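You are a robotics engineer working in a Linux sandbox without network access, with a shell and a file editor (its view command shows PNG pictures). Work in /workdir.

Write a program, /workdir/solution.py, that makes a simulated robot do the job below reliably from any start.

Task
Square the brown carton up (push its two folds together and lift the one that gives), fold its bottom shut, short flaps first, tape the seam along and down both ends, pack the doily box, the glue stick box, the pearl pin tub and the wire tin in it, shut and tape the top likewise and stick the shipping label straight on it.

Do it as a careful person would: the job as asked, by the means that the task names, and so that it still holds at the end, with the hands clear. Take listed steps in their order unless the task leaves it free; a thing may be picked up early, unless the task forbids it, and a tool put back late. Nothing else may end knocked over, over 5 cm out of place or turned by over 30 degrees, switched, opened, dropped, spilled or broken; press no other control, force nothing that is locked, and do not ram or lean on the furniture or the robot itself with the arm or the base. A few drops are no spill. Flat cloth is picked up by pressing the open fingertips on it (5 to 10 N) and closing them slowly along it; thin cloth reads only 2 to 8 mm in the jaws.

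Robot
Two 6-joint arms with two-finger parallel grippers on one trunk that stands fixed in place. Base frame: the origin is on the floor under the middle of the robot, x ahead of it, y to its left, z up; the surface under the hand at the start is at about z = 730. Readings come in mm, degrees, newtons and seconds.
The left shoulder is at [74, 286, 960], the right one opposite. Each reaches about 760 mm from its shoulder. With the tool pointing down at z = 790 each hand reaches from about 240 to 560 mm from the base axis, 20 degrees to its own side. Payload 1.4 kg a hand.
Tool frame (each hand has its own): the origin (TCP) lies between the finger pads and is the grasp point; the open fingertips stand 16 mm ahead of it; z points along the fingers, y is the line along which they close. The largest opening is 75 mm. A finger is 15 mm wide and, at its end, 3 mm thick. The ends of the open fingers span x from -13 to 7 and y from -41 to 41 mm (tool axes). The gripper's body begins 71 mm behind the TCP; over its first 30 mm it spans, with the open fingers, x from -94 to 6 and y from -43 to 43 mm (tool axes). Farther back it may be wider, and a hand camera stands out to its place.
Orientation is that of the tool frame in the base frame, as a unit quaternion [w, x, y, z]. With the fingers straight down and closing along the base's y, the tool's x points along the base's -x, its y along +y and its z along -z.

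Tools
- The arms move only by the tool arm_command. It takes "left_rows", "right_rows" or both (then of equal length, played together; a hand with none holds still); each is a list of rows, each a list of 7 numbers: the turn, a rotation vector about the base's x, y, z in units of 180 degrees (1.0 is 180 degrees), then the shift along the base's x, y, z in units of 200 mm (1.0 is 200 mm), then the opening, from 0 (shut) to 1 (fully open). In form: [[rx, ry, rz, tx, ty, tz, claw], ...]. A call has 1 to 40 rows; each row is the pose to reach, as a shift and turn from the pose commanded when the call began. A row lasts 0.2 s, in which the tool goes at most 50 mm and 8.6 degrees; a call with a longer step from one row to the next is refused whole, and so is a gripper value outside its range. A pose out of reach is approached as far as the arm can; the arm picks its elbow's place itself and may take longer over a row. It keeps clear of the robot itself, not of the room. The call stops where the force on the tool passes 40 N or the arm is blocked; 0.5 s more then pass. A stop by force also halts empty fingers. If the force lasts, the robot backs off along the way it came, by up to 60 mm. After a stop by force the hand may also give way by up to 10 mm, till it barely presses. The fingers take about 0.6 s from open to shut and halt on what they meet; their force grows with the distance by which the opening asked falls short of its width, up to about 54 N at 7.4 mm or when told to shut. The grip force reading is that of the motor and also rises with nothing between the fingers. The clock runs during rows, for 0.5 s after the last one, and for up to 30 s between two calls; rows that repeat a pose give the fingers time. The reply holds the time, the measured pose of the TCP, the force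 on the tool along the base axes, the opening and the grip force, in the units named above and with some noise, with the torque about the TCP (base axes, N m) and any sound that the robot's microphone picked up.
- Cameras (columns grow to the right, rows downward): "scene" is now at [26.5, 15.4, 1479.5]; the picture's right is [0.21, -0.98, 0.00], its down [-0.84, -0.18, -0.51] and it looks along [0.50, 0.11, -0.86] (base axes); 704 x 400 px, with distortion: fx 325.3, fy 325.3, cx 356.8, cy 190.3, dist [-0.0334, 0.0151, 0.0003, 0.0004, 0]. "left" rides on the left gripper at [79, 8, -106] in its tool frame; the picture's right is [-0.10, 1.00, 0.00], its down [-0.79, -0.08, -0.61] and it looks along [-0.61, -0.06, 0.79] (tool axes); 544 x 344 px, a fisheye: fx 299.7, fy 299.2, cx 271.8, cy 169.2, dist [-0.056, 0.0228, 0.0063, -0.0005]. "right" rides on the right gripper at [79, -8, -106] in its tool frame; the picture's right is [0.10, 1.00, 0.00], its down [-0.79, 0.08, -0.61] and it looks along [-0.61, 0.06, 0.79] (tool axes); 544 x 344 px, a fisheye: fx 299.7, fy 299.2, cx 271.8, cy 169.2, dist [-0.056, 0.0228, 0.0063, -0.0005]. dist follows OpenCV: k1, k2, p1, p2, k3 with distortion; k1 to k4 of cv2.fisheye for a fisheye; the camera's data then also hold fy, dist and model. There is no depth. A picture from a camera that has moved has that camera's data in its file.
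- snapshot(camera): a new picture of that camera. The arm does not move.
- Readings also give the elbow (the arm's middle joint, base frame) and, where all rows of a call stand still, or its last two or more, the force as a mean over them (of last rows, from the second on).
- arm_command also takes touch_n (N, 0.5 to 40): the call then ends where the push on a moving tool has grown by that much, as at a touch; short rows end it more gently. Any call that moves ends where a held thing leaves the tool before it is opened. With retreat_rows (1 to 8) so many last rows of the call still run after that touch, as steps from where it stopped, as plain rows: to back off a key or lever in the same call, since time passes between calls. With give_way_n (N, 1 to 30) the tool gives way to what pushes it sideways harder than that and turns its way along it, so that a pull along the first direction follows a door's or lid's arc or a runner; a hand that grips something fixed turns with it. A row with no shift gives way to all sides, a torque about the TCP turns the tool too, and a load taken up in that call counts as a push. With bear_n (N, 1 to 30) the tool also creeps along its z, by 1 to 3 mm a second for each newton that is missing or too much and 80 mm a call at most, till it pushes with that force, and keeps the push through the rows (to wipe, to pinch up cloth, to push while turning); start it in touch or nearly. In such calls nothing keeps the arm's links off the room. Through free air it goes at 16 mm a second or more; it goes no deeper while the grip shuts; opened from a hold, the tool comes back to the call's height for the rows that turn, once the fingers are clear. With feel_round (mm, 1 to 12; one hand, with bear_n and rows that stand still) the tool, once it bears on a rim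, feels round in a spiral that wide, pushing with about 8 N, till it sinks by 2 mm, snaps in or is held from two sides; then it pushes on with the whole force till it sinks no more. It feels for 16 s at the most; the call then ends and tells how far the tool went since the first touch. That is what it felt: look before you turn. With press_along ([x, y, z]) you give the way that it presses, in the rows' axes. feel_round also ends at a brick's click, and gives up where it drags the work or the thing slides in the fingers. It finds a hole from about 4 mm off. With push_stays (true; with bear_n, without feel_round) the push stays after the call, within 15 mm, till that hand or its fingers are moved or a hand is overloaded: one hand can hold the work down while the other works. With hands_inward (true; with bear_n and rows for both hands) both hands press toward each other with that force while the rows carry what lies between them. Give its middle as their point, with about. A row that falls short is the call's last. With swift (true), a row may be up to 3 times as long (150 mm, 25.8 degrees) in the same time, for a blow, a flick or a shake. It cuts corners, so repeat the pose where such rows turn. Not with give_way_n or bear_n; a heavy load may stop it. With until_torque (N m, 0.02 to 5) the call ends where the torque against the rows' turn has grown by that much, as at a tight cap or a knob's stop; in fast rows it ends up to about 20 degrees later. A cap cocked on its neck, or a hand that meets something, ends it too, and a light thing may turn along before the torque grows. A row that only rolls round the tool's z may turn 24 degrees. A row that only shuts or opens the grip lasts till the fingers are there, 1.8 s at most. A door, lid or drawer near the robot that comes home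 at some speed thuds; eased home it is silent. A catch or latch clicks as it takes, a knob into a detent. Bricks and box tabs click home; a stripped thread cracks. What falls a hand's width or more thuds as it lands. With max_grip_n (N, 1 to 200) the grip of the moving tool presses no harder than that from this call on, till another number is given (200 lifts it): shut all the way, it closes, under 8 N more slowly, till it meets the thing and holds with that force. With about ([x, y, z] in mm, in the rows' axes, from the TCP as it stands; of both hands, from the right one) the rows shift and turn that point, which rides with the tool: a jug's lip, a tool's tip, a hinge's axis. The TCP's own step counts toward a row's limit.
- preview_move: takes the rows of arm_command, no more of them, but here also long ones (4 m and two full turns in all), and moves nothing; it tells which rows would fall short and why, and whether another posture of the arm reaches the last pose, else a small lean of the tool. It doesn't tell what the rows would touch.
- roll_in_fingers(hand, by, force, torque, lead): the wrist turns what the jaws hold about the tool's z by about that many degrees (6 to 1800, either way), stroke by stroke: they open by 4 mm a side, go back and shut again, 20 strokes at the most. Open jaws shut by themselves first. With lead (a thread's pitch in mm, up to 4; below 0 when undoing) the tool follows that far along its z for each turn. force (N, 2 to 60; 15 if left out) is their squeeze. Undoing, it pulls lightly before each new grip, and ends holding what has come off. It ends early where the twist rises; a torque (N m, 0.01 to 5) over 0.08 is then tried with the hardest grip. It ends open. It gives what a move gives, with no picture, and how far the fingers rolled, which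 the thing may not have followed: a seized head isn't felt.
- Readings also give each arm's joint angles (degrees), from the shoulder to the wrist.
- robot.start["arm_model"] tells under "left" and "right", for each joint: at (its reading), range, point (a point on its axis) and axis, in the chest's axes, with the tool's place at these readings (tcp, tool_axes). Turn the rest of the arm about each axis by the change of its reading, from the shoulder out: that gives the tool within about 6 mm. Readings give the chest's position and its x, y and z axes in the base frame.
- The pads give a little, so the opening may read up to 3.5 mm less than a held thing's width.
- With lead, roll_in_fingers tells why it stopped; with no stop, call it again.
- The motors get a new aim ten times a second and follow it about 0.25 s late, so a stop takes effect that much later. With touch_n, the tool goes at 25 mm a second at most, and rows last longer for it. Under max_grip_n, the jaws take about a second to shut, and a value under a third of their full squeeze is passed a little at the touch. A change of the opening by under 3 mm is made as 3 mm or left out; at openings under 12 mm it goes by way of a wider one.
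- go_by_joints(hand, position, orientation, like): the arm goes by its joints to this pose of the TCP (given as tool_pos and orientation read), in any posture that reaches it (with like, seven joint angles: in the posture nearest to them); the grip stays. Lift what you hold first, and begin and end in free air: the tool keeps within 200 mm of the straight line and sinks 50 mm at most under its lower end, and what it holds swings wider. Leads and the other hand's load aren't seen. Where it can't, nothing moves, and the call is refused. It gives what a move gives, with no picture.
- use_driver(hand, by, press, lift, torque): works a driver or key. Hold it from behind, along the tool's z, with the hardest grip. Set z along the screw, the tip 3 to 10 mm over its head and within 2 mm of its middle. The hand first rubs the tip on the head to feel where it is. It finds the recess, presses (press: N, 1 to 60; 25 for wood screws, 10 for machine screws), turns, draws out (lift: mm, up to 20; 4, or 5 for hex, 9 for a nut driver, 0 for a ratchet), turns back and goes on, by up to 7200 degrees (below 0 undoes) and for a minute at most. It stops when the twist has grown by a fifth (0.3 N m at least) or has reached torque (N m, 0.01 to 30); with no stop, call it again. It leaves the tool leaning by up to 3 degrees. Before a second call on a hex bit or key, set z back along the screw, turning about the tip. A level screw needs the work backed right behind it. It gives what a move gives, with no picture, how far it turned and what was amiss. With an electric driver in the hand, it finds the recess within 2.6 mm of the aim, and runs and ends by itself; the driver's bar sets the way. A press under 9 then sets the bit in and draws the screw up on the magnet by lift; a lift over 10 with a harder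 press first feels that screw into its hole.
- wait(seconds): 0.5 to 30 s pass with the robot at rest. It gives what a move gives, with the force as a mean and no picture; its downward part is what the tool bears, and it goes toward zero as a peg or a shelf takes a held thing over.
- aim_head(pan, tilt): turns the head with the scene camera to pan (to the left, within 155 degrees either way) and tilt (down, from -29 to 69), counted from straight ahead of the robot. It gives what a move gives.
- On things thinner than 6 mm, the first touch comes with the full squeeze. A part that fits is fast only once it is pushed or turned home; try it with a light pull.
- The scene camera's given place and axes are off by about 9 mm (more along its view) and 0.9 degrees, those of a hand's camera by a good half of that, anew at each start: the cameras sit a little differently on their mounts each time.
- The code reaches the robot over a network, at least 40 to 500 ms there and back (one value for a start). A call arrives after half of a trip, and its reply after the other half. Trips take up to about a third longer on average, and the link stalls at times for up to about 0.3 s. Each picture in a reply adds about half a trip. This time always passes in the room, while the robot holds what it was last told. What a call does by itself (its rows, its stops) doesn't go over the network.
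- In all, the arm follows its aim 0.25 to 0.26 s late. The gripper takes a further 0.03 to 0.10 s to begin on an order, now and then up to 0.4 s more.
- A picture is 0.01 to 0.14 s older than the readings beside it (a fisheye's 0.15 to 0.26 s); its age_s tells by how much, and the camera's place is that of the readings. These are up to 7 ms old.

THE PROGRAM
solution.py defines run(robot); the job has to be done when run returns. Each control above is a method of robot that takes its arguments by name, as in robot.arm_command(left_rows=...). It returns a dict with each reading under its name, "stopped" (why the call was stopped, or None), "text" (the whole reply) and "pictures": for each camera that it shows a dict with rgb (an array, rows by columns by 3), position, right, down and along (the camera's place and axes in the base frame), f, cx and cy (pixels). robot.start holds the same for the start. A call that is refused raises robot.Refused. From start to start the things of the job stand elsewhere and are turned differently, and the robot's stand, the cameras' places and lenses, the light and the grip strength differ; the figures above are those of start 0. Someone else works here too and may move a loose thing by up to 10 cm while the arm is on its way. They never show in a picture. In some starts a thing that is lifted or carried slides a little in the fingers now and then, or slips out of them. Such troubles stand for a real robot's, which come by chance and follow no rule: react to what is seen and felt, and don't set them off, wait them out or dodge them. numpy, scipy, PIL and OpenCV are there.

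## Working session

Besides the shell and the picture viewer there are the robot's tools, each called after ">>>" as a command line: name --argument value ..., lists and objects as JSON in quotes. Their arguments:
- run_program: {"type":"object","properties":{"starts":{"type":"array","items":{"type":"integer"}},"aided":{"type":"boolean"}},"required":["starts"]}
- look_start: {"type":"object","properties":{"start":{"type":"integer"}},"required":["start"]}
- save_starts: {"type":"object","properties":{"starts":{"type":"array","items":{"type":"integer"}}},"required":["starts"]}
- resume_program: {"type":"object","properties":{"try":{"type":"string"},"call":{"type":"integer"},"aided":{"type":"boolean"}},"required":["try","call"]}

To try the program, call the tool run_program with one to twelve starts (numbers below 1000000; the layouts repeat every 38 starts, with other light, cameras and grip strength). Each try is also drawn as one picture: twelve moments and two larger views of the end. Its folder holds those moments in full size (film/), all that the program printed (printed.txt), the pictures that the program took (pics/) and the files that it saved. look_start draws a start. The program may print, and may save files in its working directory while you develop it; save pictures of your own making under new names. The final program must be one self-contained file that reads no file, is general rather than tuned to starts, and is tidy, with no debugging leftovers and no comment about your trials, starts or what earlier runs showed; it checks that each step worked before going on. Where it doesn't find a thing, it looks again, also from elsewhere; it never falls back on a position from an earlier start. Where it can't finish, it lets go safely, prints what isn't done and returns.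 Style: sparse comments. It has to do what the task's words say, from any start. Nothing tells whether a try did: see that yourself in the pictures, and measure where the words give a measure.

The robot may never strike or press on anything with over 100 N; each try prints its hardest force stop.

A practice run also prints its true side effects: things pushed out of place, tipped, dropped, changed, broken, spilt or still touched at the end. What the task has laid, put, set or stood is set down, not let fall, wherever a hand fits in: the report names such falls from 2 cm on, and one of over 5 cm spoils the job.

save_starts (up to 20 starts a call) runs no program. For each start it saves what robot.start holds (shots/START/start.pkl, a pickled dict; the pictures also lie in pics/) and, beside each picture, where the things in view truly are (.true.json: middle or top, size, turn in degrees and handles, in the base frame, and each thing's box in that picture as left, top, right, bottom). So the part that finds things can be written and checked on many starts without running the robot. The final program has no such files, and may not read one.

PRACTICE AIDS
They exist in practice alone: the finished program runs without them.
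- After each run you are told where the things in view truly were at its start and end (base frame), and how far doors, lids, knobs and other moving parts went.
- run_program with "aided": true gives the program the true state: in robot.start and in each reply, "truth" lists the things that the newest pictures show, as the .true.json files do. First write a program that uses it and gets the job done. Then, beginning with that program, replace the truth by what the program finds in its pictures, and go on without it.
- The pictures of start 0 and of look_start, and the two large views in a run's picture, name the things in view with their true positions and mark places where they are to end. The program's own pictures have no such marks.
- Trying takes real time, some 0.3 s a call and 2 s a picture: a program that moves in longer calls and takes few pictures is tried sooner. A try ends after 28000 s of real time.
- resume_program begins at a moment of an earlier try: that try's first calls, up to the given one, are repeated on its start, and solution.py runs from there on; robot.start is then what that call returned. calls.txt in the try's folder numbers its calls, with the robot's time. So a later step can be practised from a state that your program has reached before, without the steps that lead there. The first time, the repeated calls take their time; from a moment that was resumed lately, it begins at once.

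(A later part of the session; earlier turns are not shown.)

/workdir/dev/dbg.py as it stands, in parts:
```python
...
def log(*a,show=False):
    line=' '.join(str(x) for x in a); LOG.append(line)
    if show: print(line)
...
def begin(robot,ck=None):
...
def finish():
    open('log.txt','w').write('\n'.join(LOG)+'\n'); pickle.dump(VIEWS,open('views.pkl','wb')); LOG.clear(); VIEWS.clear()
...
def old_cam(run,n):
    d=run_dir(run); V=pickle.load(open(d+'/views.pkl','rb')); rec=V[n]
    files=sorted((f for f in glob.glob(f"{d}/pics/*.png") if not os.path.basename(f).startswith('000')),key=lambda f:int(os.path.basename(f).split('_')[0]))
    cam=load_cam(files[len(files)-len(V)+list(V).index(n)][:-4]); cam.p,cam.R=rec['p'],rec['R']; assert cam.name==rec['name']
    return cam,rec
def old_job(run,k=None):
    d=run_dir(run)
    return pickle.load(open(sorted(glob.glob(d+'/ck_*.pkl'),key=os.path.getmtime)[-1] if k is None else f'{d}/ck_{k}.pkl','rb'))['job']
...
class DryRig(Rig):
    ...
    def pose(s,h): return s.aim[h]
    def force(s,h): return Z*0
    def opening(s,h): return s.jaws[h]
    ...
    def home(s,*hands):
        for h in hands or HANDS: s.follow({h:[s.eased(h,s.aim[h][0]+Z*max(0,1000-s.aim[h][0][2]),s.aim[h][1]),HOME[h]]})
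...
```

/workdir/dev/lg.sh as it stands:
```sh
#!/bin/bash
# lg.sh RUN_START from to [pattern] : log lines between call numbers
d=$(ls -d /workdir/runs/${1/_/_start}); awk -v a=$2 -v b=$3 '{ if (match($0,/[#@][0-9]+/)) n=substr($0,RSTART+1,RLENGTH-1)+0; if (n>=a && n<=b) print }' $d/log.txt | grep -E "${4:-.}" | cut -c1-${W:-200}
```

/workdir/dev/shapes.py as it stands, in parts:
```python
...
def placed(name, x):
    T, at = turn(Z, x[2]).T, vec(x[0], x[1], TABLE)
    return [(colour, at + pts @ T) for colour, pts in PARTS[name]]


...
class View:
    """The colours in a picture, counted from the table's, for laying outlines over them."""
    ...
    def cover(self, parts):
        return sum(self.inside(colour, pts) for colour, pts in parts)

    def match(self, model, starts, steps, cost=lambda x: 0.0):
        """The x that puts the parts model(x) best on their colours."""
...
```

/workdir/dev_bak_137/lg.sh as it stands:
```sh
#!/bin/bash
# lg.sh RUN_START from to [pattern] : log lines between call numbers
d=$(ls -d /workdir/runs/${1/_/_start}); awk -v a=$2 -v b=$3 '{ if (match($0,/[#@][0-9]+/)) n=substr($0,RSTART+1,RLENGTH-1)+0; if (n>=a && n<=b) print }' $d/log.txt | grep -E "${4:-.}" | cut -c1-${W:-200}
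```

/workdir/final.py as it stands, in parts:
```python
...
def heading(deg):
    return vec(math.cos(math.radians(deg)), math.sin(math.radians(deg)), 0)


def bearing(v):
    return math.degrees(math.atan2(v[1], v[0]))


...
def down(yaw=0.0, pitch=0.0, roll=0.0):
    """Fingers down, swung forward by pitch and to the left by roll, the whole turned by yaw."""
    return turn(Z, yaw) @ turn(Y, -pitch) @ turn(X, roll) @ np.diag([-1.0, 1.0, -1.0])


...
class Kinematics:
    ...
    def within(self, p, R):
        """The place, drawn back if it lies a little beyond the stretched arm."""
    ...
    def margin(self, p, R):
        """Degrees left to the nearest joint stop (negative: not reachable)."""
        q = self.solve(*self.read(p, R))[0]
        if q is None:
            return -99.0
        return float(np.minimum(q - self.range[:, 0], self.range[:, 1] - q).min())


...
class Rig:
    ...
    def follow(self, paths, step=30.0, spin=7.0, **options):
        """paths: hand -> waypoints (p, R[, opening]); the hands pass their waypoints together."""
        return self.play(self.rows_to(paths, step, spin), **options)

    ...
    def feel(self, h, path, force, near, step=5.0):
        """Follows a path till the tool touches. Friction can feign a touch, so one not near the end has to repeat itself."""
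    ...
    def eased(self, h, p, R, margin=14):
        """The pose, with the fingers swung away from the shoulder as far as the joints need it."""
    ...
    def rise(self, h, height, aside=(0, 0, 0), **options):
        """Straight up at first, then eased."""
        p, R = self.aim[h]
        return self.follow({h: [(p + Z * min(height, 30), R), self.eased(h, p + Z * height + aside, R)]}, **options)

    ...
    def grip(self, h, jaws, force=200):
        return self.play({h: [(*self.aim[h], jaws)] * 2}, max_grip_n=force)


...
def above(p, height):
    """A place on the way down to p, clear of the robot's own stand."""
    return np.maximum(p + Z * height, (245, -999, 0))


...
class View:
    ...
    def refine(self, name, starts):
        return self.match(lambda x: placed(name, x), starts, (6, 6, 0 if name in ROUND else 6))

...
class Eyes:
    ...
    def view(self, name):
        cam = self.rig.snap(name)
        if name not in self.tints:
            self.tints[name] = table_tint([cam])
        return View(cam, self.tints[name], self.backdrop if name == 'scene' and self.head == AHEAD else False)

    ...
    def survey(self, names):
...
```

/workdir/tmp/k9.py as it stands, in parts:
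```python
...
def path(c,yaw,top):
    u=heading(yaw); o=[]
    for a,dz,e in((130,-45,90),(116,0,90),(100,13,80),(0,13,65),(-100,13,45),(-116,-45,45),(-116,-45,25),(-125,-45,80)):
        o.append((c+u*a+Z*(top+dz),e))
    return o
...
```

```bash
cd /workdir/runs; for d in $(ls -d 1[2-4]?_start* 11[0-9]_start* 10[6-9]_start*); do s=${d#*start}; l=$((s%38)); case $l in 2|26|16|1|25|35|37|6) [ -f $d/log.txt ] && awk -v d="$d L$l" '/locate (wire tin|pearl pin tub)/{last[$4]=$0} /confirm (wire tin|pearl)/{c=$0; k=$4} /pick:.*max_grip_n.: 18/{ if (match($0,/R \[ *[0-9.]+/)) {x=substr($0,RSTART+3,RLENGTH-3)+0; if (x>660) {print d, substr(c,1,60), "|", substr($0,index($0,"R ["),70)}}}' $d/log.txt;; esac; done
```

```text
135_start4044 L16 @186 confirm pearl pin tub  err [4.7 0.1] 0.0 | R [ 666.5 -208.1  767. ] F[2.4 0.3 0. ] o50.8   
135_start4044 L16 @200 confirm wire tin  err [ 4. -1.] 0.0 | R [ 772.3 -369.   771. ] F[ 4.3 -0.9  0.4] o50.2   
135_start4044 L16 @214 confirm wire tin  err [ 6.6 -1.3] 0.0 | R [ 774.2 -370.8  772.5] F[ 1.7 -0.2  0.8] o50.2   
135_start4053 L25 @194 confirm wire tin  err [3.8 4. ] 0.0 | R [ 763.5 -381.3  756.1] F[ 0.4 -0.3 -0.5] o50.0   
136_start4054 L26 @168 confirm wire tin  err [3.2 2.1] 0.0 | R [ 773.3 -334.6  763. ] F[ 1.6 -0.8  0.8] o48.6   
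136_start4054 L26 @182 confirm wire tin  err [4.1 3.2] 0.0 | R [ 777.7 -335.9  768.5] F[1.1 0.3 0.2] o29.1  stopped in row 2 (right
136_start4054 L26 @182 confirm wire tin  err [4.1 3.2] 0.0 | R [ 776.8 -336.6  767.3] F[-5.3  0.3  1.5] o6.0   
136_start4054 L26 @197 confirm wire tin  err [1.3 3.5] 0.0 | R [ 776.5 -330.7  762. ] F[1.6 0.2 0.8] o47.7   
136_start4054 L26 @212 confirm wire tin  err [2.7 2.9] 0.0 | R [ 778.3 -331.1  763.8] F[-1.7  0.5  0.9] o45.9   
136_start4054 L26 @227 confirm wire tin  err [3.2 2.8] 0.0 | R [ 776.2 -328.8  763.7] F[ 0.5  0.1 -1.2] o46.2   
136_start4054 L26 @241 confirm wire tin  err [3.1 2.7] 0.0 | R [ 778.  -329.4  764.3] F[-1.9 -0.1  0.5] o45.3   
137_start4054 L26 @169 confirm wire tin  err [5.5 2.7] 0.0 | R [ 769.3 -332.9  757.1] F[1.7 0.3 0.5] o49.8   
140_start4063 L35 @191 confirm wire tin  err [5.8 4. ] 0.0 | R [ 765.1 -315.1  755.4] F[-4.8  0.1  0.7] o50.0   
140_start4065 L37 @180 confirm wire tin  err [ 2.1 -2.4] 0.0 | R [ 752.6 -398.9  761.9] F[-3.6  1.2  0.7] o49.9   
142_start5022 L6 @166 confirm pearl pin tub  err [6.8 6.8] 0.0 | R [ 707.  -318.3  749.7] F[-1.8  0.2 -0.2] o50.7   
142_start5022 L6 @180 confirm wire tin  err [8.1 6.6] 0.0 | R [ 754.3 -395.6  745.3] F[ 0.1  0.  -0.2] o50.0   
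143_start5022 L6 @180 confirm wire tin  err [9.6 5.5] 0.0 | R [ 743.8 -470.2  747.8] F[-3.1  0.  -0.6] o0.0   
```

```bash
cd /workdir/dev; sed -n 1,41p dbg.py; sed -n 111,175p dbg.py; sed -n '/^class View/,$p' shapes.py
```

```text
from main import *
import pickle, os, json, glob, sys, time, traceback, inspect
np.set_printoptions(precision=1, suppress=True, linewidth=200)
TRUTH_NAME={UPTURNED_GUN:'teal tape gun',DOILIES:DOILIES,GLUE:GLUE,TUB:TUB,TIN:TIN,GUN:'teal tape gun',LABEL:LABEL,FLAT:'brown carton'}
class Halt(Exception): pass
LOG=[]
def log(*a,show=False):
    line=' '.join(str(x) for x in a); LOG.append(line)
    if show: print(line)
def where():
    f=[x for x in inspect.stack(0) if x.filename.endswith(('job.py','tape.py','pack.py','main.py','eyes.py'))]
    return '<'.join(f'{x.function}:{x.lineno}' for x in f[:2])
class Spy:
    """Wraps the robot: logs each call, keeps truth."""
    def __init__(s, robot):
        s.r=robot; s.start=robot.start; s.Refused=robot.Refused; s.n=0; s.truth={}; s.fresh=set(); s.time=0; s.peak=0
        s._t(robot.start)
    def _t(s,r):
        if r.get('pictures'): s.fresh={t['name'] for t in r.get('truth',[]) or []}
        for t in r.get('truth',[]) or []: s.truth[t['name']]=t
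    def __getattr__(s,name):
        f=getattr(s.r,name)
        def g(**k):
            r=f(**k); s.n+=1; s._t(r); s.time=r.get('time',s.time)
            if r.get('heard'): log(f'  #{s.n} HEARD',r['heard'],where(),show=not set(map(str,np.ravel(r['heard'])))<={'rip','snap'} and 'thud' in str(r['heard']))
            if name=='go_by_joints':
                h=k['hand']; d=np.array(r[h+'_tool_pos'])-s.last[h+'_tool_pos']
                if np.abs(d).max()>4: log(f'  #{s.n} anchor {h} moved {d}',where())
            elif name not in('snapshot','preview_move','aim_head'):
                s.last=r
                hs=[h for h in HANDS if h+'_rows' in k or k.get('hand')==h]
                o={a:b for a,b in k.items() if not a.endswith('_rows') and a not in ('like','position','orientation','hand')}
                line=f'  #{s.n} {where()} {o if o else ""} '
                for h in hs or HANDS:
                    line+=f"{h[0].upper()} {np.array(r[h+'_tool_pos'])} F{np.array(r[h+'_ft_force'])} o{r[h+'_opening']} "
                known=('left_','right_','chest','head','time','text','truth','pictures','stopped','heard')
                ex={a:b for a,b in r.items() if not a.startswith(known) and 'joints allow' not in a}
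                bad=any('out of reach' in a or 'leant' in a for a in r) or bool(r['stopped'] and 'as much as was asked' not in r['stopped'])
                log(line, (r['stopped'] or '').replace('; the commanded pose now lies on the row\'s line, as far along as the tool got',' [line]').replace('the force on the tool changed by as much as was asked','touch'), ex or '',show=bad)
            return r
        return g
def watch(spy):
    """Logs what the eyes find beside the truth."""
    def wrap_(cls,name,after):
        f=getattr(cls,name); f=getattr(f,'plain',f)
        def g(s,*a,**k):
            t=time.process_time()
            try: r=f(s,*a,**k)
            except (Upset,Stuck) as e:
                after(s,a,e,time.process_time()-t); raise
            after(s,a,r,time.process_time()-t); return r
        g.plain=f; setattr(cls,name,g)
    def err(name,at):
        t=spy.truth.get(TRUTH_NAME.get(name))
        if not t: return ''
        c,yaw=(true_carton(spy.truth)[:2] if name==FLAT else (vec(*t['centre']),t['yaw']))
        return f"err {(at[0]-c)[:2]} {0 if name in ROUND else wrap(at[1]-yaw,180):.1f}"+('' if t['name'] in spy.fresh else ' (old)')+(f" TILT {t['tilt']}" if name!=FLAT and (t['tilt'] or 0)>8 and name!=GUN else '')
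    TRACE[:]=[lambda *a: log('  ~',*a,show=a[0]=='label' and a[2]>0.1)]
    play=getattr(Rig.play,'plain',Rig.play)
    def checked(s,tracks,*a,**k):
        at={h:(*s.aim[h],s.jaws[h]) for h in HANDS}; m=99; gap=pl=999; n=len(next(iter(tracks.values())))
        for i in sorted({*range(0,n,2),n-1}):
            for h,t in tracks.items(): at[h]=t[i]; m=min(m,s.kin[h].margin(*t[i][:2])); pl=min(pl,plate_clear(*t[i]))
            if np.linalg.norm(at['left'][0]-at['right'][0])<450: gap=min(gap,arm_gap(s.kin,at['left'],at['right'],spy.job.hold))
        if m<3 or gap<8 or pl<8: log(f'  ? #{spy.n+1} {where()} margin {m:.0f} gap {gap:.0f} plate {pl:.0f}')
        return play(s,tracks,*a,**k)
    checked.plain=play; Rig.play=checked
    def snap(s,a,cam,dt): VIEWS[spy.n]=dict(name=cam.name,p=cam.p,R=cam.R,truth={k:v for k,v in spy.truth.items() if k in spy.fresh},where=where(),hands={h:(*s.pose(h),s.opening(h)) for h in HANDS})
    wrap_(Rig,'snap',snap)
    wrap_(View,'locate',lambda s,a,r,dt: log(f'@{spy.n} locate {a[0]} worth {r[0]:.2f} {r[1]}',err(a[0],place(r[1])),f'{dt:.1f}s'))
    wrap_(Eyes,'confirm',lambda s,a,r,dt: log(f'@{spy.n} confirm {a[1]}',r if isinstance(r,Exception) else '',err(a[1],s.places[a[1]])))
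    def carton_(s,a,r,dt):
        o=''
        if 'brown carton' in spy.truth:
            c,yaw,sk=true_carton(spy.truth); o=f'err {(r[0]-c)[:2]} {wrap(r[1]-yaw,180):.1f} {r[2]-sk:.1f} | '+carton_state(spy.truth)
        log(f'@{spy.n} carton {r[0][:2]} {r[1]:.1f} skew {r[2]:.1f} {r[3]} agree {r[4]:.2f}',o,f'{dt:.1f}s')
    wrap_(Eyes,'carton',carton_)
    wrap_(Eyes,'expect',lambda s,a,r,dt: log(f'@{spy.n} expect',r if isinstance(r,Exception) else r-vec(*a[1][:2],a[2]),carton_state(spy.truth)))
    wrap_(Eyes,'solve',lambda s,a,r,dt: log(f'@{spy.n} solve',r if isinstance(r,Exception) else f'{r[1]:.2f} {r[0]}',f'{dt:.1f}s'))
    for cls,name in ((Taper,'taped'),(Packer,'packed'),(Labeller,'label_seen'),(Taper,'parking'),(Dragger,'drag_plan'),(Packer,'spot'),(Job,'squaring_place')):
        if hasattr(cls,name): wrap_(cls,name,lambda s,a,r,dt,name=name: log(f'@{spy.n} {name}',np.round(r,2).tolist() if name in('taped','label_seen') and not isinstance(r,Exception) else r,f'{dt:.1f}s',show=name in('taped','label_seen')))
    for cls in (Upset,Stuck):
        def init(s,*a,cls=cls): Exception.__init__(s,*a); log(f'!! #{spy.n} {cls.__name__}',*[str(x)[:110] for x in a],where(),show=True)
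        cls.__init__=init
def state_line(spy):
    T=spy.truth; o=carton_state(T)
    if 'brown carton' in T:
        c,yaw,_=true_carton(T); u,v=axes(yaw)
        for n in (*SIZE,LABEL):
            t=T.get(n)
            if t and np.linalg.norm(t['centre'][:2]-c[:2])<110: d=t['centre']-c; o+=f" | {n.split()[0]} {d@u:.0f},{d@v:.0f},{d[2]:.0f} y{wrap(t['yaw']-yaw,180):.0f} t{t['tilt']}"
    return o
def save(job,spy,name):
    rig=job.rig; keep=rig.robot,rig.state; rig.robot=None; rig.state={k:v for k,v in rig.state.items() if k!='pictures'}
    pickle.dump(dict(job=job,n=spy.n,truth=spy.truth),open(f'ck_{name}.pkl','wb')); rig.robot,rig.state=keep
def begin(robot,ck=None):
    spy=Spy(robot); watch(spy)
    if not ck: spy.job=Job(Rig(spy)); return spy,spy.job
    run,name=ck.split('/')
    d=pickle.load(open(run_dir(run)+f'/ck_{name}.pkl','rb'))
    job=spy.job=d['job']; fresh=Job(Rig.__new__(Rig)); job.__dict__={**fresh.__dict__,**job.__dict__}; job.eyes.__dict__={**fresh.eyes.__dict__,**job.eyes.__dict__}; job.rig.robot=spy; job.home=job.rig.home; job.rig.heard=''
    if 'left_tool_pos' in robot.start: job.rig.state=robot.start
    spy.n=d['n']; spy.truth={**d['truth'],**spy.truth}
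    return spy,job
def finish():
    open('log.txt','w').write('\n'.join(LOG)+'\n'); pickle.dump(VIEWS,open('views.pkl','wb')); LOG.clear(); VIEWS.clear()
class View:
    """The colours in a picture, counted from the table's, for laying outlines over them."""

    def __init__(self, cam, reference, backdrop=False):
        self.cam, self.backdrop = cam, backdrop
        self.tint = (unclipped(cam.rgb) if reference is None else chroma(cam.rgb) - reference).astype(np.float32)
        self.light = cam.rgb.mean(2, dtype=np.float32)
        soft = cv2.blur(self.tint, (3, 3))
        warmth, plain = soft[..., 0] - soft[..., 1], (np.linalg.norm(soft, axis=2) < 0.2) & (self.light > 70)
        cool = plain & (warmth < 0.12)
        self.level = float(np.median(self.light[cool])) if cool.sum() > 500 else 180.0
        self.table = cool & (self.light > self.level / 2) | bluish(warmth, plain & (self.light > 0.72 * self.level))
        self.table &= (self.light < 249) | (reference is None)
        self.dark = (self.light < self.level * 0.55) & (np.linalg.norm(soft, axis=2) < 0.36)
        self.shares, self.sums = {}, {}
        cam.warmth = (self.tint[..., 0] - self.tint[..., 1]) / 0.78

    def share(self, colour):
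        """How much of each pixel has this colour; print on it counts with it."""
        if colour not in self.shares:
            if colour in ('white', 'black'):
                share = np.clip((self.light / self.level - 0.6) / 0.5, 0, 1) * (np.linalg.norm(self.tint, axis=2) < 0.4)
                share = 1 - share if colour == 'black' else share * ~(self.table & (self.light < min(1.12 * self.level, 249)))
            else:
                value, floor = self.measure(colour)
                pale = PALE if colour == 'card' else 0.0
                peak, low = (f(cv2.blur(value, (2, 2)), np.ones((5, 5))) for f in (cv2.dilate, cv2.erode))
                low = np.minimum(low, pale)
                share = np.clip((value - low) / (np.maximum(peak, floor) - low) * 1.5 - 0.25, 0, 1) * (peak > pale * 1.2)
            if colour != 'black':
                solid = cv2.morphologyEx((share > 0.5).astype(np.uint8), cv2.MORPH_CLOSE, np.ones((3, 3)))
                solid = solid if colour == 'white' else binary_fill_holes(solid).astype(np.uint8)
                share = np.maximum(share, cv2.erode(solid, np.ones((3, 3))))
            self.shares[colour] = share.astype(np.float32)
        return self.shares[colour]

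    def measure(self, colour):
        """A value that is high on this colour, and the least that a clear patch of it has."""
        red, blue = self.tint[..., 0], self.tint[..., 1]
        lit = np.clip(self.light / 25 - 1, 0, 1)
        if colour == 'teal':
            glossy = np.minimum(-red - blue, 0.3) * (red < -0.03) * (self.light > 0.6 * self.level)
            return np.maximum(-red * lit, glossy), 0.3
        if colour == 'paper':
            return np.clip(0.62 - red + blue, 0, 0.3) * ~self.dark * (self.light > 0.8 * self.level), 0.3
        magenta = np.maximum(0.8 * red + 0.6 * blue, 0) * lit
        warm = np.maximum(0.5 * red - 0.87 * blue, 0) * lit
        weight = (magenta if colour in ('pink', 'purple') else warm) ** 4
        core = cv2.blur(self.tint * weight[..., None], (5, 5)) / (cv2.blur(weight, (5, 5)) + 1e-9)[..., None]
        if colour in ('pink', 'purple'):
            hue = np.degrees(np.arctan2(core[..., 1] + 0.1, core[..., 0] - 0.08))
            low, high = (-8, 33) if colour == 'pink' else (33, 80)
            return magenta * (low < hue) * (hue < high) * ~(self.dark & (colour == 'pink')), 0.2
        hue, strength = np.degrees(np.arctan2(core[..., 1], core[..., 0])), np.linalg.norm(core, axis=2)
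        yellow = (-95 < hue) & (hue < -68) & (strength > 0.5)
        if colour == 'yellow':
            return warm * yellow, 0.6
        brown = warm * (-85 < hue) * (hue < -38) * ~yellow * ~self.dark
        return (np.maximum(brown - 0.55, 0), 0.22) if colour == 'tape' else (np.minimum(brown, 0.5), 0.46)

    def inside(self, colour, pts):
        """Within the outline of a convex body: pixels of that colour, pixels that are surely not, and all."""
        if colour not in self.sums:
            share = self.share(colour)
            bare = cv2.dilate(self.table.astype(np.uint8), np.ones((5, 5))) > 0
            against = (1 - share) * np.where(bare | (colour in ('white', 'black')), 1, np.where(self.dark, 0.05, 0.3))
            telling = np.logical_not(self.backdrop) if colour == 'card' else 1
            self.sums[colour] = [np.cumsum(np.pad(a * telling, 1), 1) for a in (share, against)]
        hull = cv2.convexHull(self.cam.project(pts).astype(np.float32))[:, 0].astype(float)
        hull = np.vstack([hull, hull[:1]])
        along = np.r_[0, np.cumsum(np.linalg.norm(np.diff(hull, axis=0), axis=1))]
        at = np.union1d(along, np.linspace(0, along[-1], int(min(along[-1] / 1.5, 600)) + 2))
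        x, y = (np.interp(at, along, hull[:, k]) for k in (0, 1))
        dy, x, y = np.diff(y), (x[1:] + x[:-1]) / 2, (y[1:] + y[:-1]) / 2
        return vec(*(map_coordinates(a, [y + 1, x + 0.5], order=1, mode='nearest') @ dy for a in self.sums[colour]), x @ dy)

    def cover(self, parts):
        return sum(self.inside(colour, pts) for colour, pts in parts)

    def match(self, model, starts, steps, cost=lambda x: 0.0):
        """The x that puts the parts model(x) best on their colours."""
        def score(x):
            right, wrong, _ = self.cover(model(x))
            return right - wrong - cost(x)

        rough = [climb(score, x, steps, 0.4) for x in sorted(starts, key=score)[-6:]]
        return climb(score, max(rough, key=score), np.array(steps) / 4, 0.1)

    def blobs(self, colour, height, least=25):
        """The patches of a colour: their place at this height and their pixel count."""
        count, _, stats, middles = cv2.connectedComponentsWithStats((self.share(colour) > 0.5).astype(np.uint8))
        return [(self.cam.on_plane(middles[k], TABLE + height), stats[k, 4]) for k in range(1, count)
                if stats[k, 4] >= least and self.cam.rays(middles[k])[2] < -0.1]

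    def plan(self, picture, height=0.0):
        """The picture as a map of the plane at this height."""
        px = self.cam.project(GRID + Z * height).astype(np.float32)
        ahead = (GRID + Z * height - self.cam.p) @ self.cam.R[:, 2] > 30
        return cv2.remap(picture.astype(np.float32), px[..., 0], px[..., 1], cv2.INTER_LINEAR) * ahead

    def label_starts(self, allowed):
        """Where a white patch of the label's size has a dark rim on three sides and table around that, after how well it does."""
        bright, plain = np.clip((self.light / self.level - 0.65) / 0.3, 0, 1), np.linalg.norm(self.tint, axis=2) < 0.45
        maps = self.plan(bright * plain, 75), self.plan((1 - bright) * plain, 75), self.plan(self.table, 75)
        near = GRID[:65, :65] - GRID[32, 32] + Z * TABLE
        best, open_to = [], allowed(GRID)
        for yaw in range(-180, 0, 10):
            feeder, label = (gaps(near, part[None]) for part in prisms(LABEL, 0 * Z, yaw))
            parts = label < -2, (label > 4) & (feeder < -4), (feeder > 8) & (feeder < 36) & (label > 8)
            paper, rim, around = (cv2.filter2D(plan, -1, part / part.sum()) for plan, part in zip(maps, parts))
            fit = paper * rim * np.minimum(around / 0.2, 1) * open_to
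            best.append((fit.max(), *GRID.reshape(-1, 3)[fit.argmax(), :2], yaw))
        return max(best)[0], [max(best)[1:]]

    def worth(self, name, x):
        """From 0 to 1: how well the picture shows the thing at this place."""
        right, wrong, area = self.cover(placed(name, x))
        return (right + (area - right - wrong) / 4) / area

    def refine(self, name, starts):
        return self.match(lambda x: placed(name, x), starts, (6, 6, 0 if name in ROUND else 6))

    def locate(self, name, allowed):
        """The likeliest place (x, y, yaw) of a thing on the table, after its worth."""
        if name == LABEL:
            worth, starts = self.label_starts(allowed)
            return worth, self.refine(name, starts)
        colour, pts = PARTS[name][0]
        middle = pts.mean(0)
        turns = (0,) if name in ROUND else range(0, 360, 8) if name in (GUN, UPTURNED_GUN) else range(-160, 0, 45)
        found = [(0.0, np.zeros(3))]
        for at, count in self.blobs(colour, middle[2]):
            starts = [vec(*(at - turn(Z, yaw) @ middle)[:2], yaw) for yaw in turns]
            if allowed(at) and 0.25 < count / self.inside(*placed(name, starts[0])[0])[2] < 1.9:
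                x = self.refine(name, starts)
                explained = min(1, self.inside(*placed(name, x)[0])[0] / count * 1.15)
                found.append((self.worth(name, x) * explained ** 2, x))
        worth, x = max(found, key=lambda f: f[0])
        if name == FLAT and wrap(x[2]) > 0:
            x = x + vec(*(heading(x[2]) * WIDTH)[:2], 180)
        return worth, vec(*x[:2], wrap(x[2]))
```

```bash
cd /workdir; cat > solution.py <<'E'
import sys; sys.path.insert(0,'/workdir/dev')
from dbg import *
def run(robot):
    spy,job=begin(robot,'142_5022/4'); rig,eyes=job.rig,job.eyes; h='right'
    try:
        eyes.survey([GUN,*SIZE])
        c=eyes.places[TIN][0]; kin=rig.kin[h]
        way=bearing(c-kin.base)+4
        def look(tag):
            v=eyes.view(h); x=v.refine(TIN,[vec(*c[:2],0)]); p,R=rig.pose(h); tip=p+R[:,2]*16
            log(tag,'call',spy.n,'pose',p,'pitch',round(math.degrees(math.acos(-R[2,2])),1),'q',np.round(rig.state['right_joint angles'],1),'tin seen',x[:2],'tips past',round((tip-vec(*x[:2],0))@heading(way),1),'true',spy.truth[TIN]['centre'],'o',rig.opening(h),'F',rig.force(h),show=True)
        R=down(way,58); p=kin.within(c+Z*27-heading(way)*12,R)
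        log('plan',p,'c',c,kin.margin(p,R),show=True)
        rig.follow({h: [(*rig.eased(h, above(p, 170), R), 75), rig.eased(h, above(p, 90), R, 6), (p + Z * 45, R)]}, step=40, spin=8)
        look('above')
        rig.feel(h,[(p+Z*35,R,73),(p,R,73)],12,7)
        look('down')
        for o in (56,50,46,42):
            rig.grip(h,o,7); look(f'jaws {o}')
        rig.grip(h,73); rig.rise(h,60); job.home(); eyes.survey([GUN,TIN])
    except Exception: log(traceback.format_exc()[-1500:],show=True)
    finally: finish()
E
```

```text
(no output)
```

>>> resume_program --try "141_start5022" --call 185 --aided true

```text
start 5022: the program ran to its end; ended at 334 s after 25 calls; force stops 0; side effects: none; picture: runs/144_start5022/film.png
truly, at the start (base frame, mm): brown carton middle [428.0, -118.0, 732.0], turned -79.0 degrees; doily box middle [341.0, 159.0, 746.0], turned 22.0 degrees; brown carton inside top [389.0, -125.0, 803.0], turned -79.0 degrees; glue stick box middle [407.0, 292.0, 741.0], turned -25.0 degrees; pearl pin tub middle [703.0, -320.0, 747.0], turned -118.0 degrees; wire tin middle [748.0, -397.0, 743.0], turned -61.0 degrees; shipping label middle [580.0, 295.0, 805.0], turned -113.0 degrees; doily ruffle middle [285.0, 504.0, 769.0], turned 31.0 degrees; ribbon bow middle [390.0, 524.0, 762.0], turned 101.0 degrees; doily ruffle middle [351.0, 604.0, 769.0], turned -63.0 degrees; doily ruffle middle [268.0, 588.0, 769.0], turned -110.0 degrees; doily ruffle middle [202.0, 488.0, 769.0], turned -16.0 degrees; pick board middle [277.0, 546.0, 743.0], turned -79.0 degrees; doily ruffle middle [186.0, 572.0, 769.0], turned -157.0 degrees; brown carton back bottom flap middle [375.0, -271.0, 741.0], turned to 0.0 degrees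 (shut 90.0, open 0.0); brown carton front bottom flap middle [348.0, -134.0, 732.0], turned to 0.0 degrees (shut 90.0, open 0.0)
truly, at the end (base frame, mm): brown carton middle [358.0, -112.0, 846.0], turned -46.0 degrees; doily box middle [302.0, 234.0, 746.0], turned -14.0 degrees; brown carton inside top [409.0, -63.0, 886.0], turned -46.0 degrees; glue stick box middle [407.0, 292.0, 741.0], turned -25.0 degrees; pearl pin tub middle [553.0, -295.0, 747.0], turned -115.0 degrees; wire tin middle [752.0, -477.0, 743.0], turned -60.0 degrees; shipping label middle [580.0, 295.0, 805.0], turned -113.0 degrees; doily ruffle middle [285.0, 504.0, 769.0], turned 31.0 degrees; doily ruffle middle [202.0, 488.0, 769.0], turned -16.0 degrees; ribbon bow middle [390.0, 524.0, 762.0], turned 101.0 degrees; doily ruffle middle [268.0, 588.0, 769.0], turned -110.0 degrees; doily ruffle middle [186.0, 572.0, 769.0], turned -157.0 degrees; pick board middle [277.0, 546.0, 743.0], turned -79.0 degrees; doily ruffle middle [351.0, 604.0, 769.0], turned -63.0 degrees; teal tape gun middle [497.0, -482.0, 759.0], turned 16.0 degrees; brown carton front bottom flap middle [378.0, -93.0, 914.0], turned to 52.5 degrees (shut 90.0, open 0.0)
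truly, parts that move: brown carton back bottom flap turns from 90 (shut) to 0 (open) degrees: 0 at the start, 0 to 0 on the way, 0 at the end; brown carton front bottom flap turns from 90 (shut) to 0 (open) degrees: 0 at the start, 0 to 52.5 on the way, 52.5 at the end; brown carton right wall turns from 90 (shut) to 0 (open) degrees: 87.3 at the start, 87.3 to 87.3 on the way, 87.3 at the end
plan [ 740.6 -467.5  757. ] c [ 761.2 -471.7  730. ] 6.311735286968826
above call 164 pose [ 743.4 -467.9  805. ] pitch 58.3 q [-14.9  83.3   0.   26.   15.5  85.7  -3.6] tin seen [ 743.2 -467.6] tips past 13.9 true [752.0, -477.0, 743.0] o 74.5 F [ 3.7 -1.  -0.7]
down call 168 pose [ 745.3 -469.6  809. ] pitch 59.1 q [-15.   83.1   0.   25.9  14.8  85.7  -3.6] tin seen [ 768.3 -472.6] tips past -9.5 true [752.0, -477.0, 743.0] o 74.5 F [-1.7  0.4  2.9]
jaws 56 call 171 pose [ 745.8 -469.3  809.7] pitch 59.0 q [-15.   83.6   0.   24.8  15.6  85.7  -3.6] tin seen [ 769.1 -472.5] tips past -9.7 true [752.0, -477.0, 743.0] o 56.4 F [-4.8  1.3  1.1]
jaws 50 call 174 pose [ 746.8 -469.7  811.4] pitch 59.4 q [-15.   83.6   0.   24.8  15.2  85.7  -3.6] tin seen [ 769.2 -473. ] tips past -8.9 true [752.0, -477.0, 743.0] o 50.7 F [-5.   1.4  1. ]
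jaws 46 call 177 pose [ 745.8 -469.9  809.3] pitch 59.0 q [-15.   84.    0.   24.1  15.9  85.7  -3.6] tin seen [ 770.2 -473.2] tips past -10.8 true [752.0, -477.0, 743.0] o 47.6 F [ 4.6 -1.   2.6]
jaws 42 call 180 pose [ 746.2 -469.7  809.5] pitch 59.1 q [-15.   84.    0.   24.2  15.7  85.8  -3.7] tin seen [ 770. -473.] tips past -10.3 true [752.0, -477.0, 743.0] o 43.5 F [-3.6  1.   1.1]
```

```bash
cd /workdir/dev; W=220 ./lg.sh 144_5022 160 170; sed -n '/^PARTS/,/^def placed/p' shapes.py | head -40; sed -n '/^def placed/,/^def /p' shapes.py; cat > /workdir/tmp/t3.py <<'E'
import sys; sys.path.insert(0,'/workdir/dev')
from dbg import *
job=old_job('142_5022',4)
print(job.rig.lens_error)
for run,ns in (('143_5022',(166,180)),('144_5022',(164,168,171))):
  for n in ns:
    cam,rec=old_cam(run,n); v=View(cam,job.eyes.tints['right'])
    c=vec(*rec['truth'][TIN]['centre']); p,R,o=rec['hands']['right']
    def model(x): return [(col,pts+Z*x[2]) for col,pts in placed(TIN,vec(x[0],x[1],0))]
    x=v.match(model,[vec(760,-472,0),vec(750,-470,5),vec(770,-473,-5)],(6,6,4))
    print(run,n,'free',x,'fixed',v.refine(TIN,[vec(760,-472,0)]),'true',c,'hand',p, 'cam',cam.p,'given',cam.given[0], v.cover(model(x)))
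E
python3 /workdir/tmp/t3.py
```

```text
@161 locate tape gun worth 0.84 [ 503.5 -476.9   18.1] err [6.5 5.1] 2.1 0.4s
@161 locate upturned tape gun worth 0.06 [ 526.9 -348.6  110. ] err [ 29.9 133.4] -86.0 0.1s
@161 locate doily box worth 0.96 [302.  239.7 165.9] err [0.  5.7] -0.1 0.1s
@161 locate glue stick box worth 0.88 [404.7 299.3 -24.2] err [-2.3  7.3] 0.8 0.1s
@161 locate pearl pin tub worth 0.88 [ 557.2 -289.7    0. ] err [4.2 5.3] 0.0 0.0s
@161 locate wire tin worth 0.81 [ 761.2 -471.7    0. ] err [9.2 5.3] 0.0 0.0s
plan [ 740.6 -467.5  757. ] c [ 761.2 -471.7  730. ] 6.311735286968826
  #162   R [ 740.3 -471.8  785.5] F[-1.6  1.   0.1] o74.5   
  #163 view:37 {'seconds': 0.5} L [ 284.8  405.1 1004.7] F[ 0.4 -0.6 -0.3] o11.9 R [ 744.3 -472.2  793.7] F[ 1.7 -0.5  0.5] o74.5   
above call 164 pose [ 743.4 -467.9  805. ] pitch 58.3 q [-14.9  83.3   0.   26.   15.5  85.7  -3.6] tin seen [ 743.2 -467.6] tips past 13.9 true [752.0, -477.0, 743.0] o 74.5 F [ 3.7 -1.  -0.7]
  #165  {'touch_n': 12} R [ 746.3 -472.9  797.1] F[-0.4  0.1  2.1] o74.5  stopped in row 3 (right hand): touch [line] 
  #166  {'touch_n': 12} R [ 746.4 -473.9  797.8] F[-2.4  0.4  2.9] o74.5  stopped in row 4 (right hand): touch [line] 
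  #167 view:37 {'seconds': 0.5} L [ 284.8  405.1 1004.7] F[-0.1  0.7  0. ] o11.9 R [ 746.3 -473.9  797.7] F[-2.1  0.3  2.1] o74.5   
down call 168 pose [ 745.3 -469.6  809. ] pitch 59.1 q [-15.   83.1   0.   25.9  14.8  85.7  -3.6] tin seen [ 768.3 -472.6] tips past -9.5 true [752.0, -477.0, 743.0] o 74.5 F [-1.7  0.4  2.9]
  #169  {'max_grip_n': 7} R [ 747.1 -474.   799.3] F[ 4.8 -1.   0.9] o56.4   
  #170 view:37 {'seconds': 0.5} L [ 284.8  405.1 1004.7] F[-0.3 -0.6 -0.3] o11.9 R [ 746.8 -473.6  798.4] F[-4.5  0.7  1.6] o56.4   
jaws 56 call 171 pose [ 745.8 -469.3  809.7] pitch 59.0 q [-15.   83.6   0.   24.8  15.6  85.7  -3.6] tin seen [ 769.1 -472.5] tips past -9.7 true [752.0, -477.0, 743.0] o 56.4 F [-4.8  1.3  1.1]
PARTS = {DOILIES: [('pink', block(0, 0, 105, 54, 0, 32))], GLUE: [('purple', block(0, 0, 108, 40, 0, 22))],
         TUB: [('teal', drum(0, 0, 26, 27, 35))], TIN: [('yellow', drum(0, 0, 25.5, 0, 26))],
         GUN: [('teal', drum(36.5, 10, 36.5, 55, 55)), ('teal', block(-90, -17, 127, 20, 11, 47))],
         UPTURNED_GUN: [('teal', np.minimum(drum(36.5, -10, 34, 54, 54), (99, -20, 99))), ('teal', block(-95, 17, 117, 19, 8, 42))],
         LABEL: [('white', block(0, 0, 76, 114, 75, 75))] * 2 + [('black', block(0, 26, 110, 108, 75, 75))],
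         FLAT: [('card', block(70, 0, 347, 232, 0, 7))]}


def placed(name, x):
def placed(name, x):
    T, at = turn(Z, x[2]).T, vec(x[0], x[1], TABLE)
    return [(colour, at + pts @ T) for colour, pts in PARTS[name]]


def climb(score, x, steps, finest):
{'scene': array([ 0.4,  1.2, -8.9,  0.2, -0.6, -0.3]), 'left': array([-0.9, -3.5,  4.6, -0.4, -0.2,  0.3]), 'right': array([ 3.4, -0.1, -8. , -0.1,  0.1,  0.1])}
143_5022 166 free [ 768.8 -472.4   -6. ] fixed [ 766. -472.    0.] true [ 752. -477.  743.] hand [ 752.  -469.4  816.3] cam [ 616.1 -442.1  791.8] given [ 623.7 -451.7  788.6] [3626.1  206.4 6325.7]
143_5022 180 free [ 776.8 -473.9   -5. ] fixed [ 766.  -472.2    0. ] true [ 752. -477.  743.] hand [ 740.7 -467.8  801.7] cam [ 603.5 -440.3  789.9] given [ 610.9 -449.8  786.7] [4080.2  255.  4877.4]
144_5022 164 free [ 743.5 -466.8  -24. ] fixed [ 743.1 -467.5    0. ] true [ 752. -477.  743.] hand [ 743.4 -467.9  805. ] cam [ 604.1 -450.   791.4] given [ 612.  -458.9  788.2] [3245.9  172.  7562.2]
144_5022 168 free [ 777.9 -473.6   -4.9] fixed [ 768.2 -472.6    0. ] true [ 752. -477.  743.] hand [ 745.3 -469.6  809. ] cam [ 606.6 -451.4  794.1] given [ 614.5 -460.3  790.9] [4364.6  251.6 5125.6]
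144_5022 171 free [ 778.4 -473.4   -4.8] fixed [ 769.  -472.6    0. ] true [ 752. -477.  743.] hand [ 745.8 -469.3  809.7] cam [ 606.7 -451.2  794.4] given [ 614.6 -460.1  791.2] [4298.1  260.6 5098.3]
```

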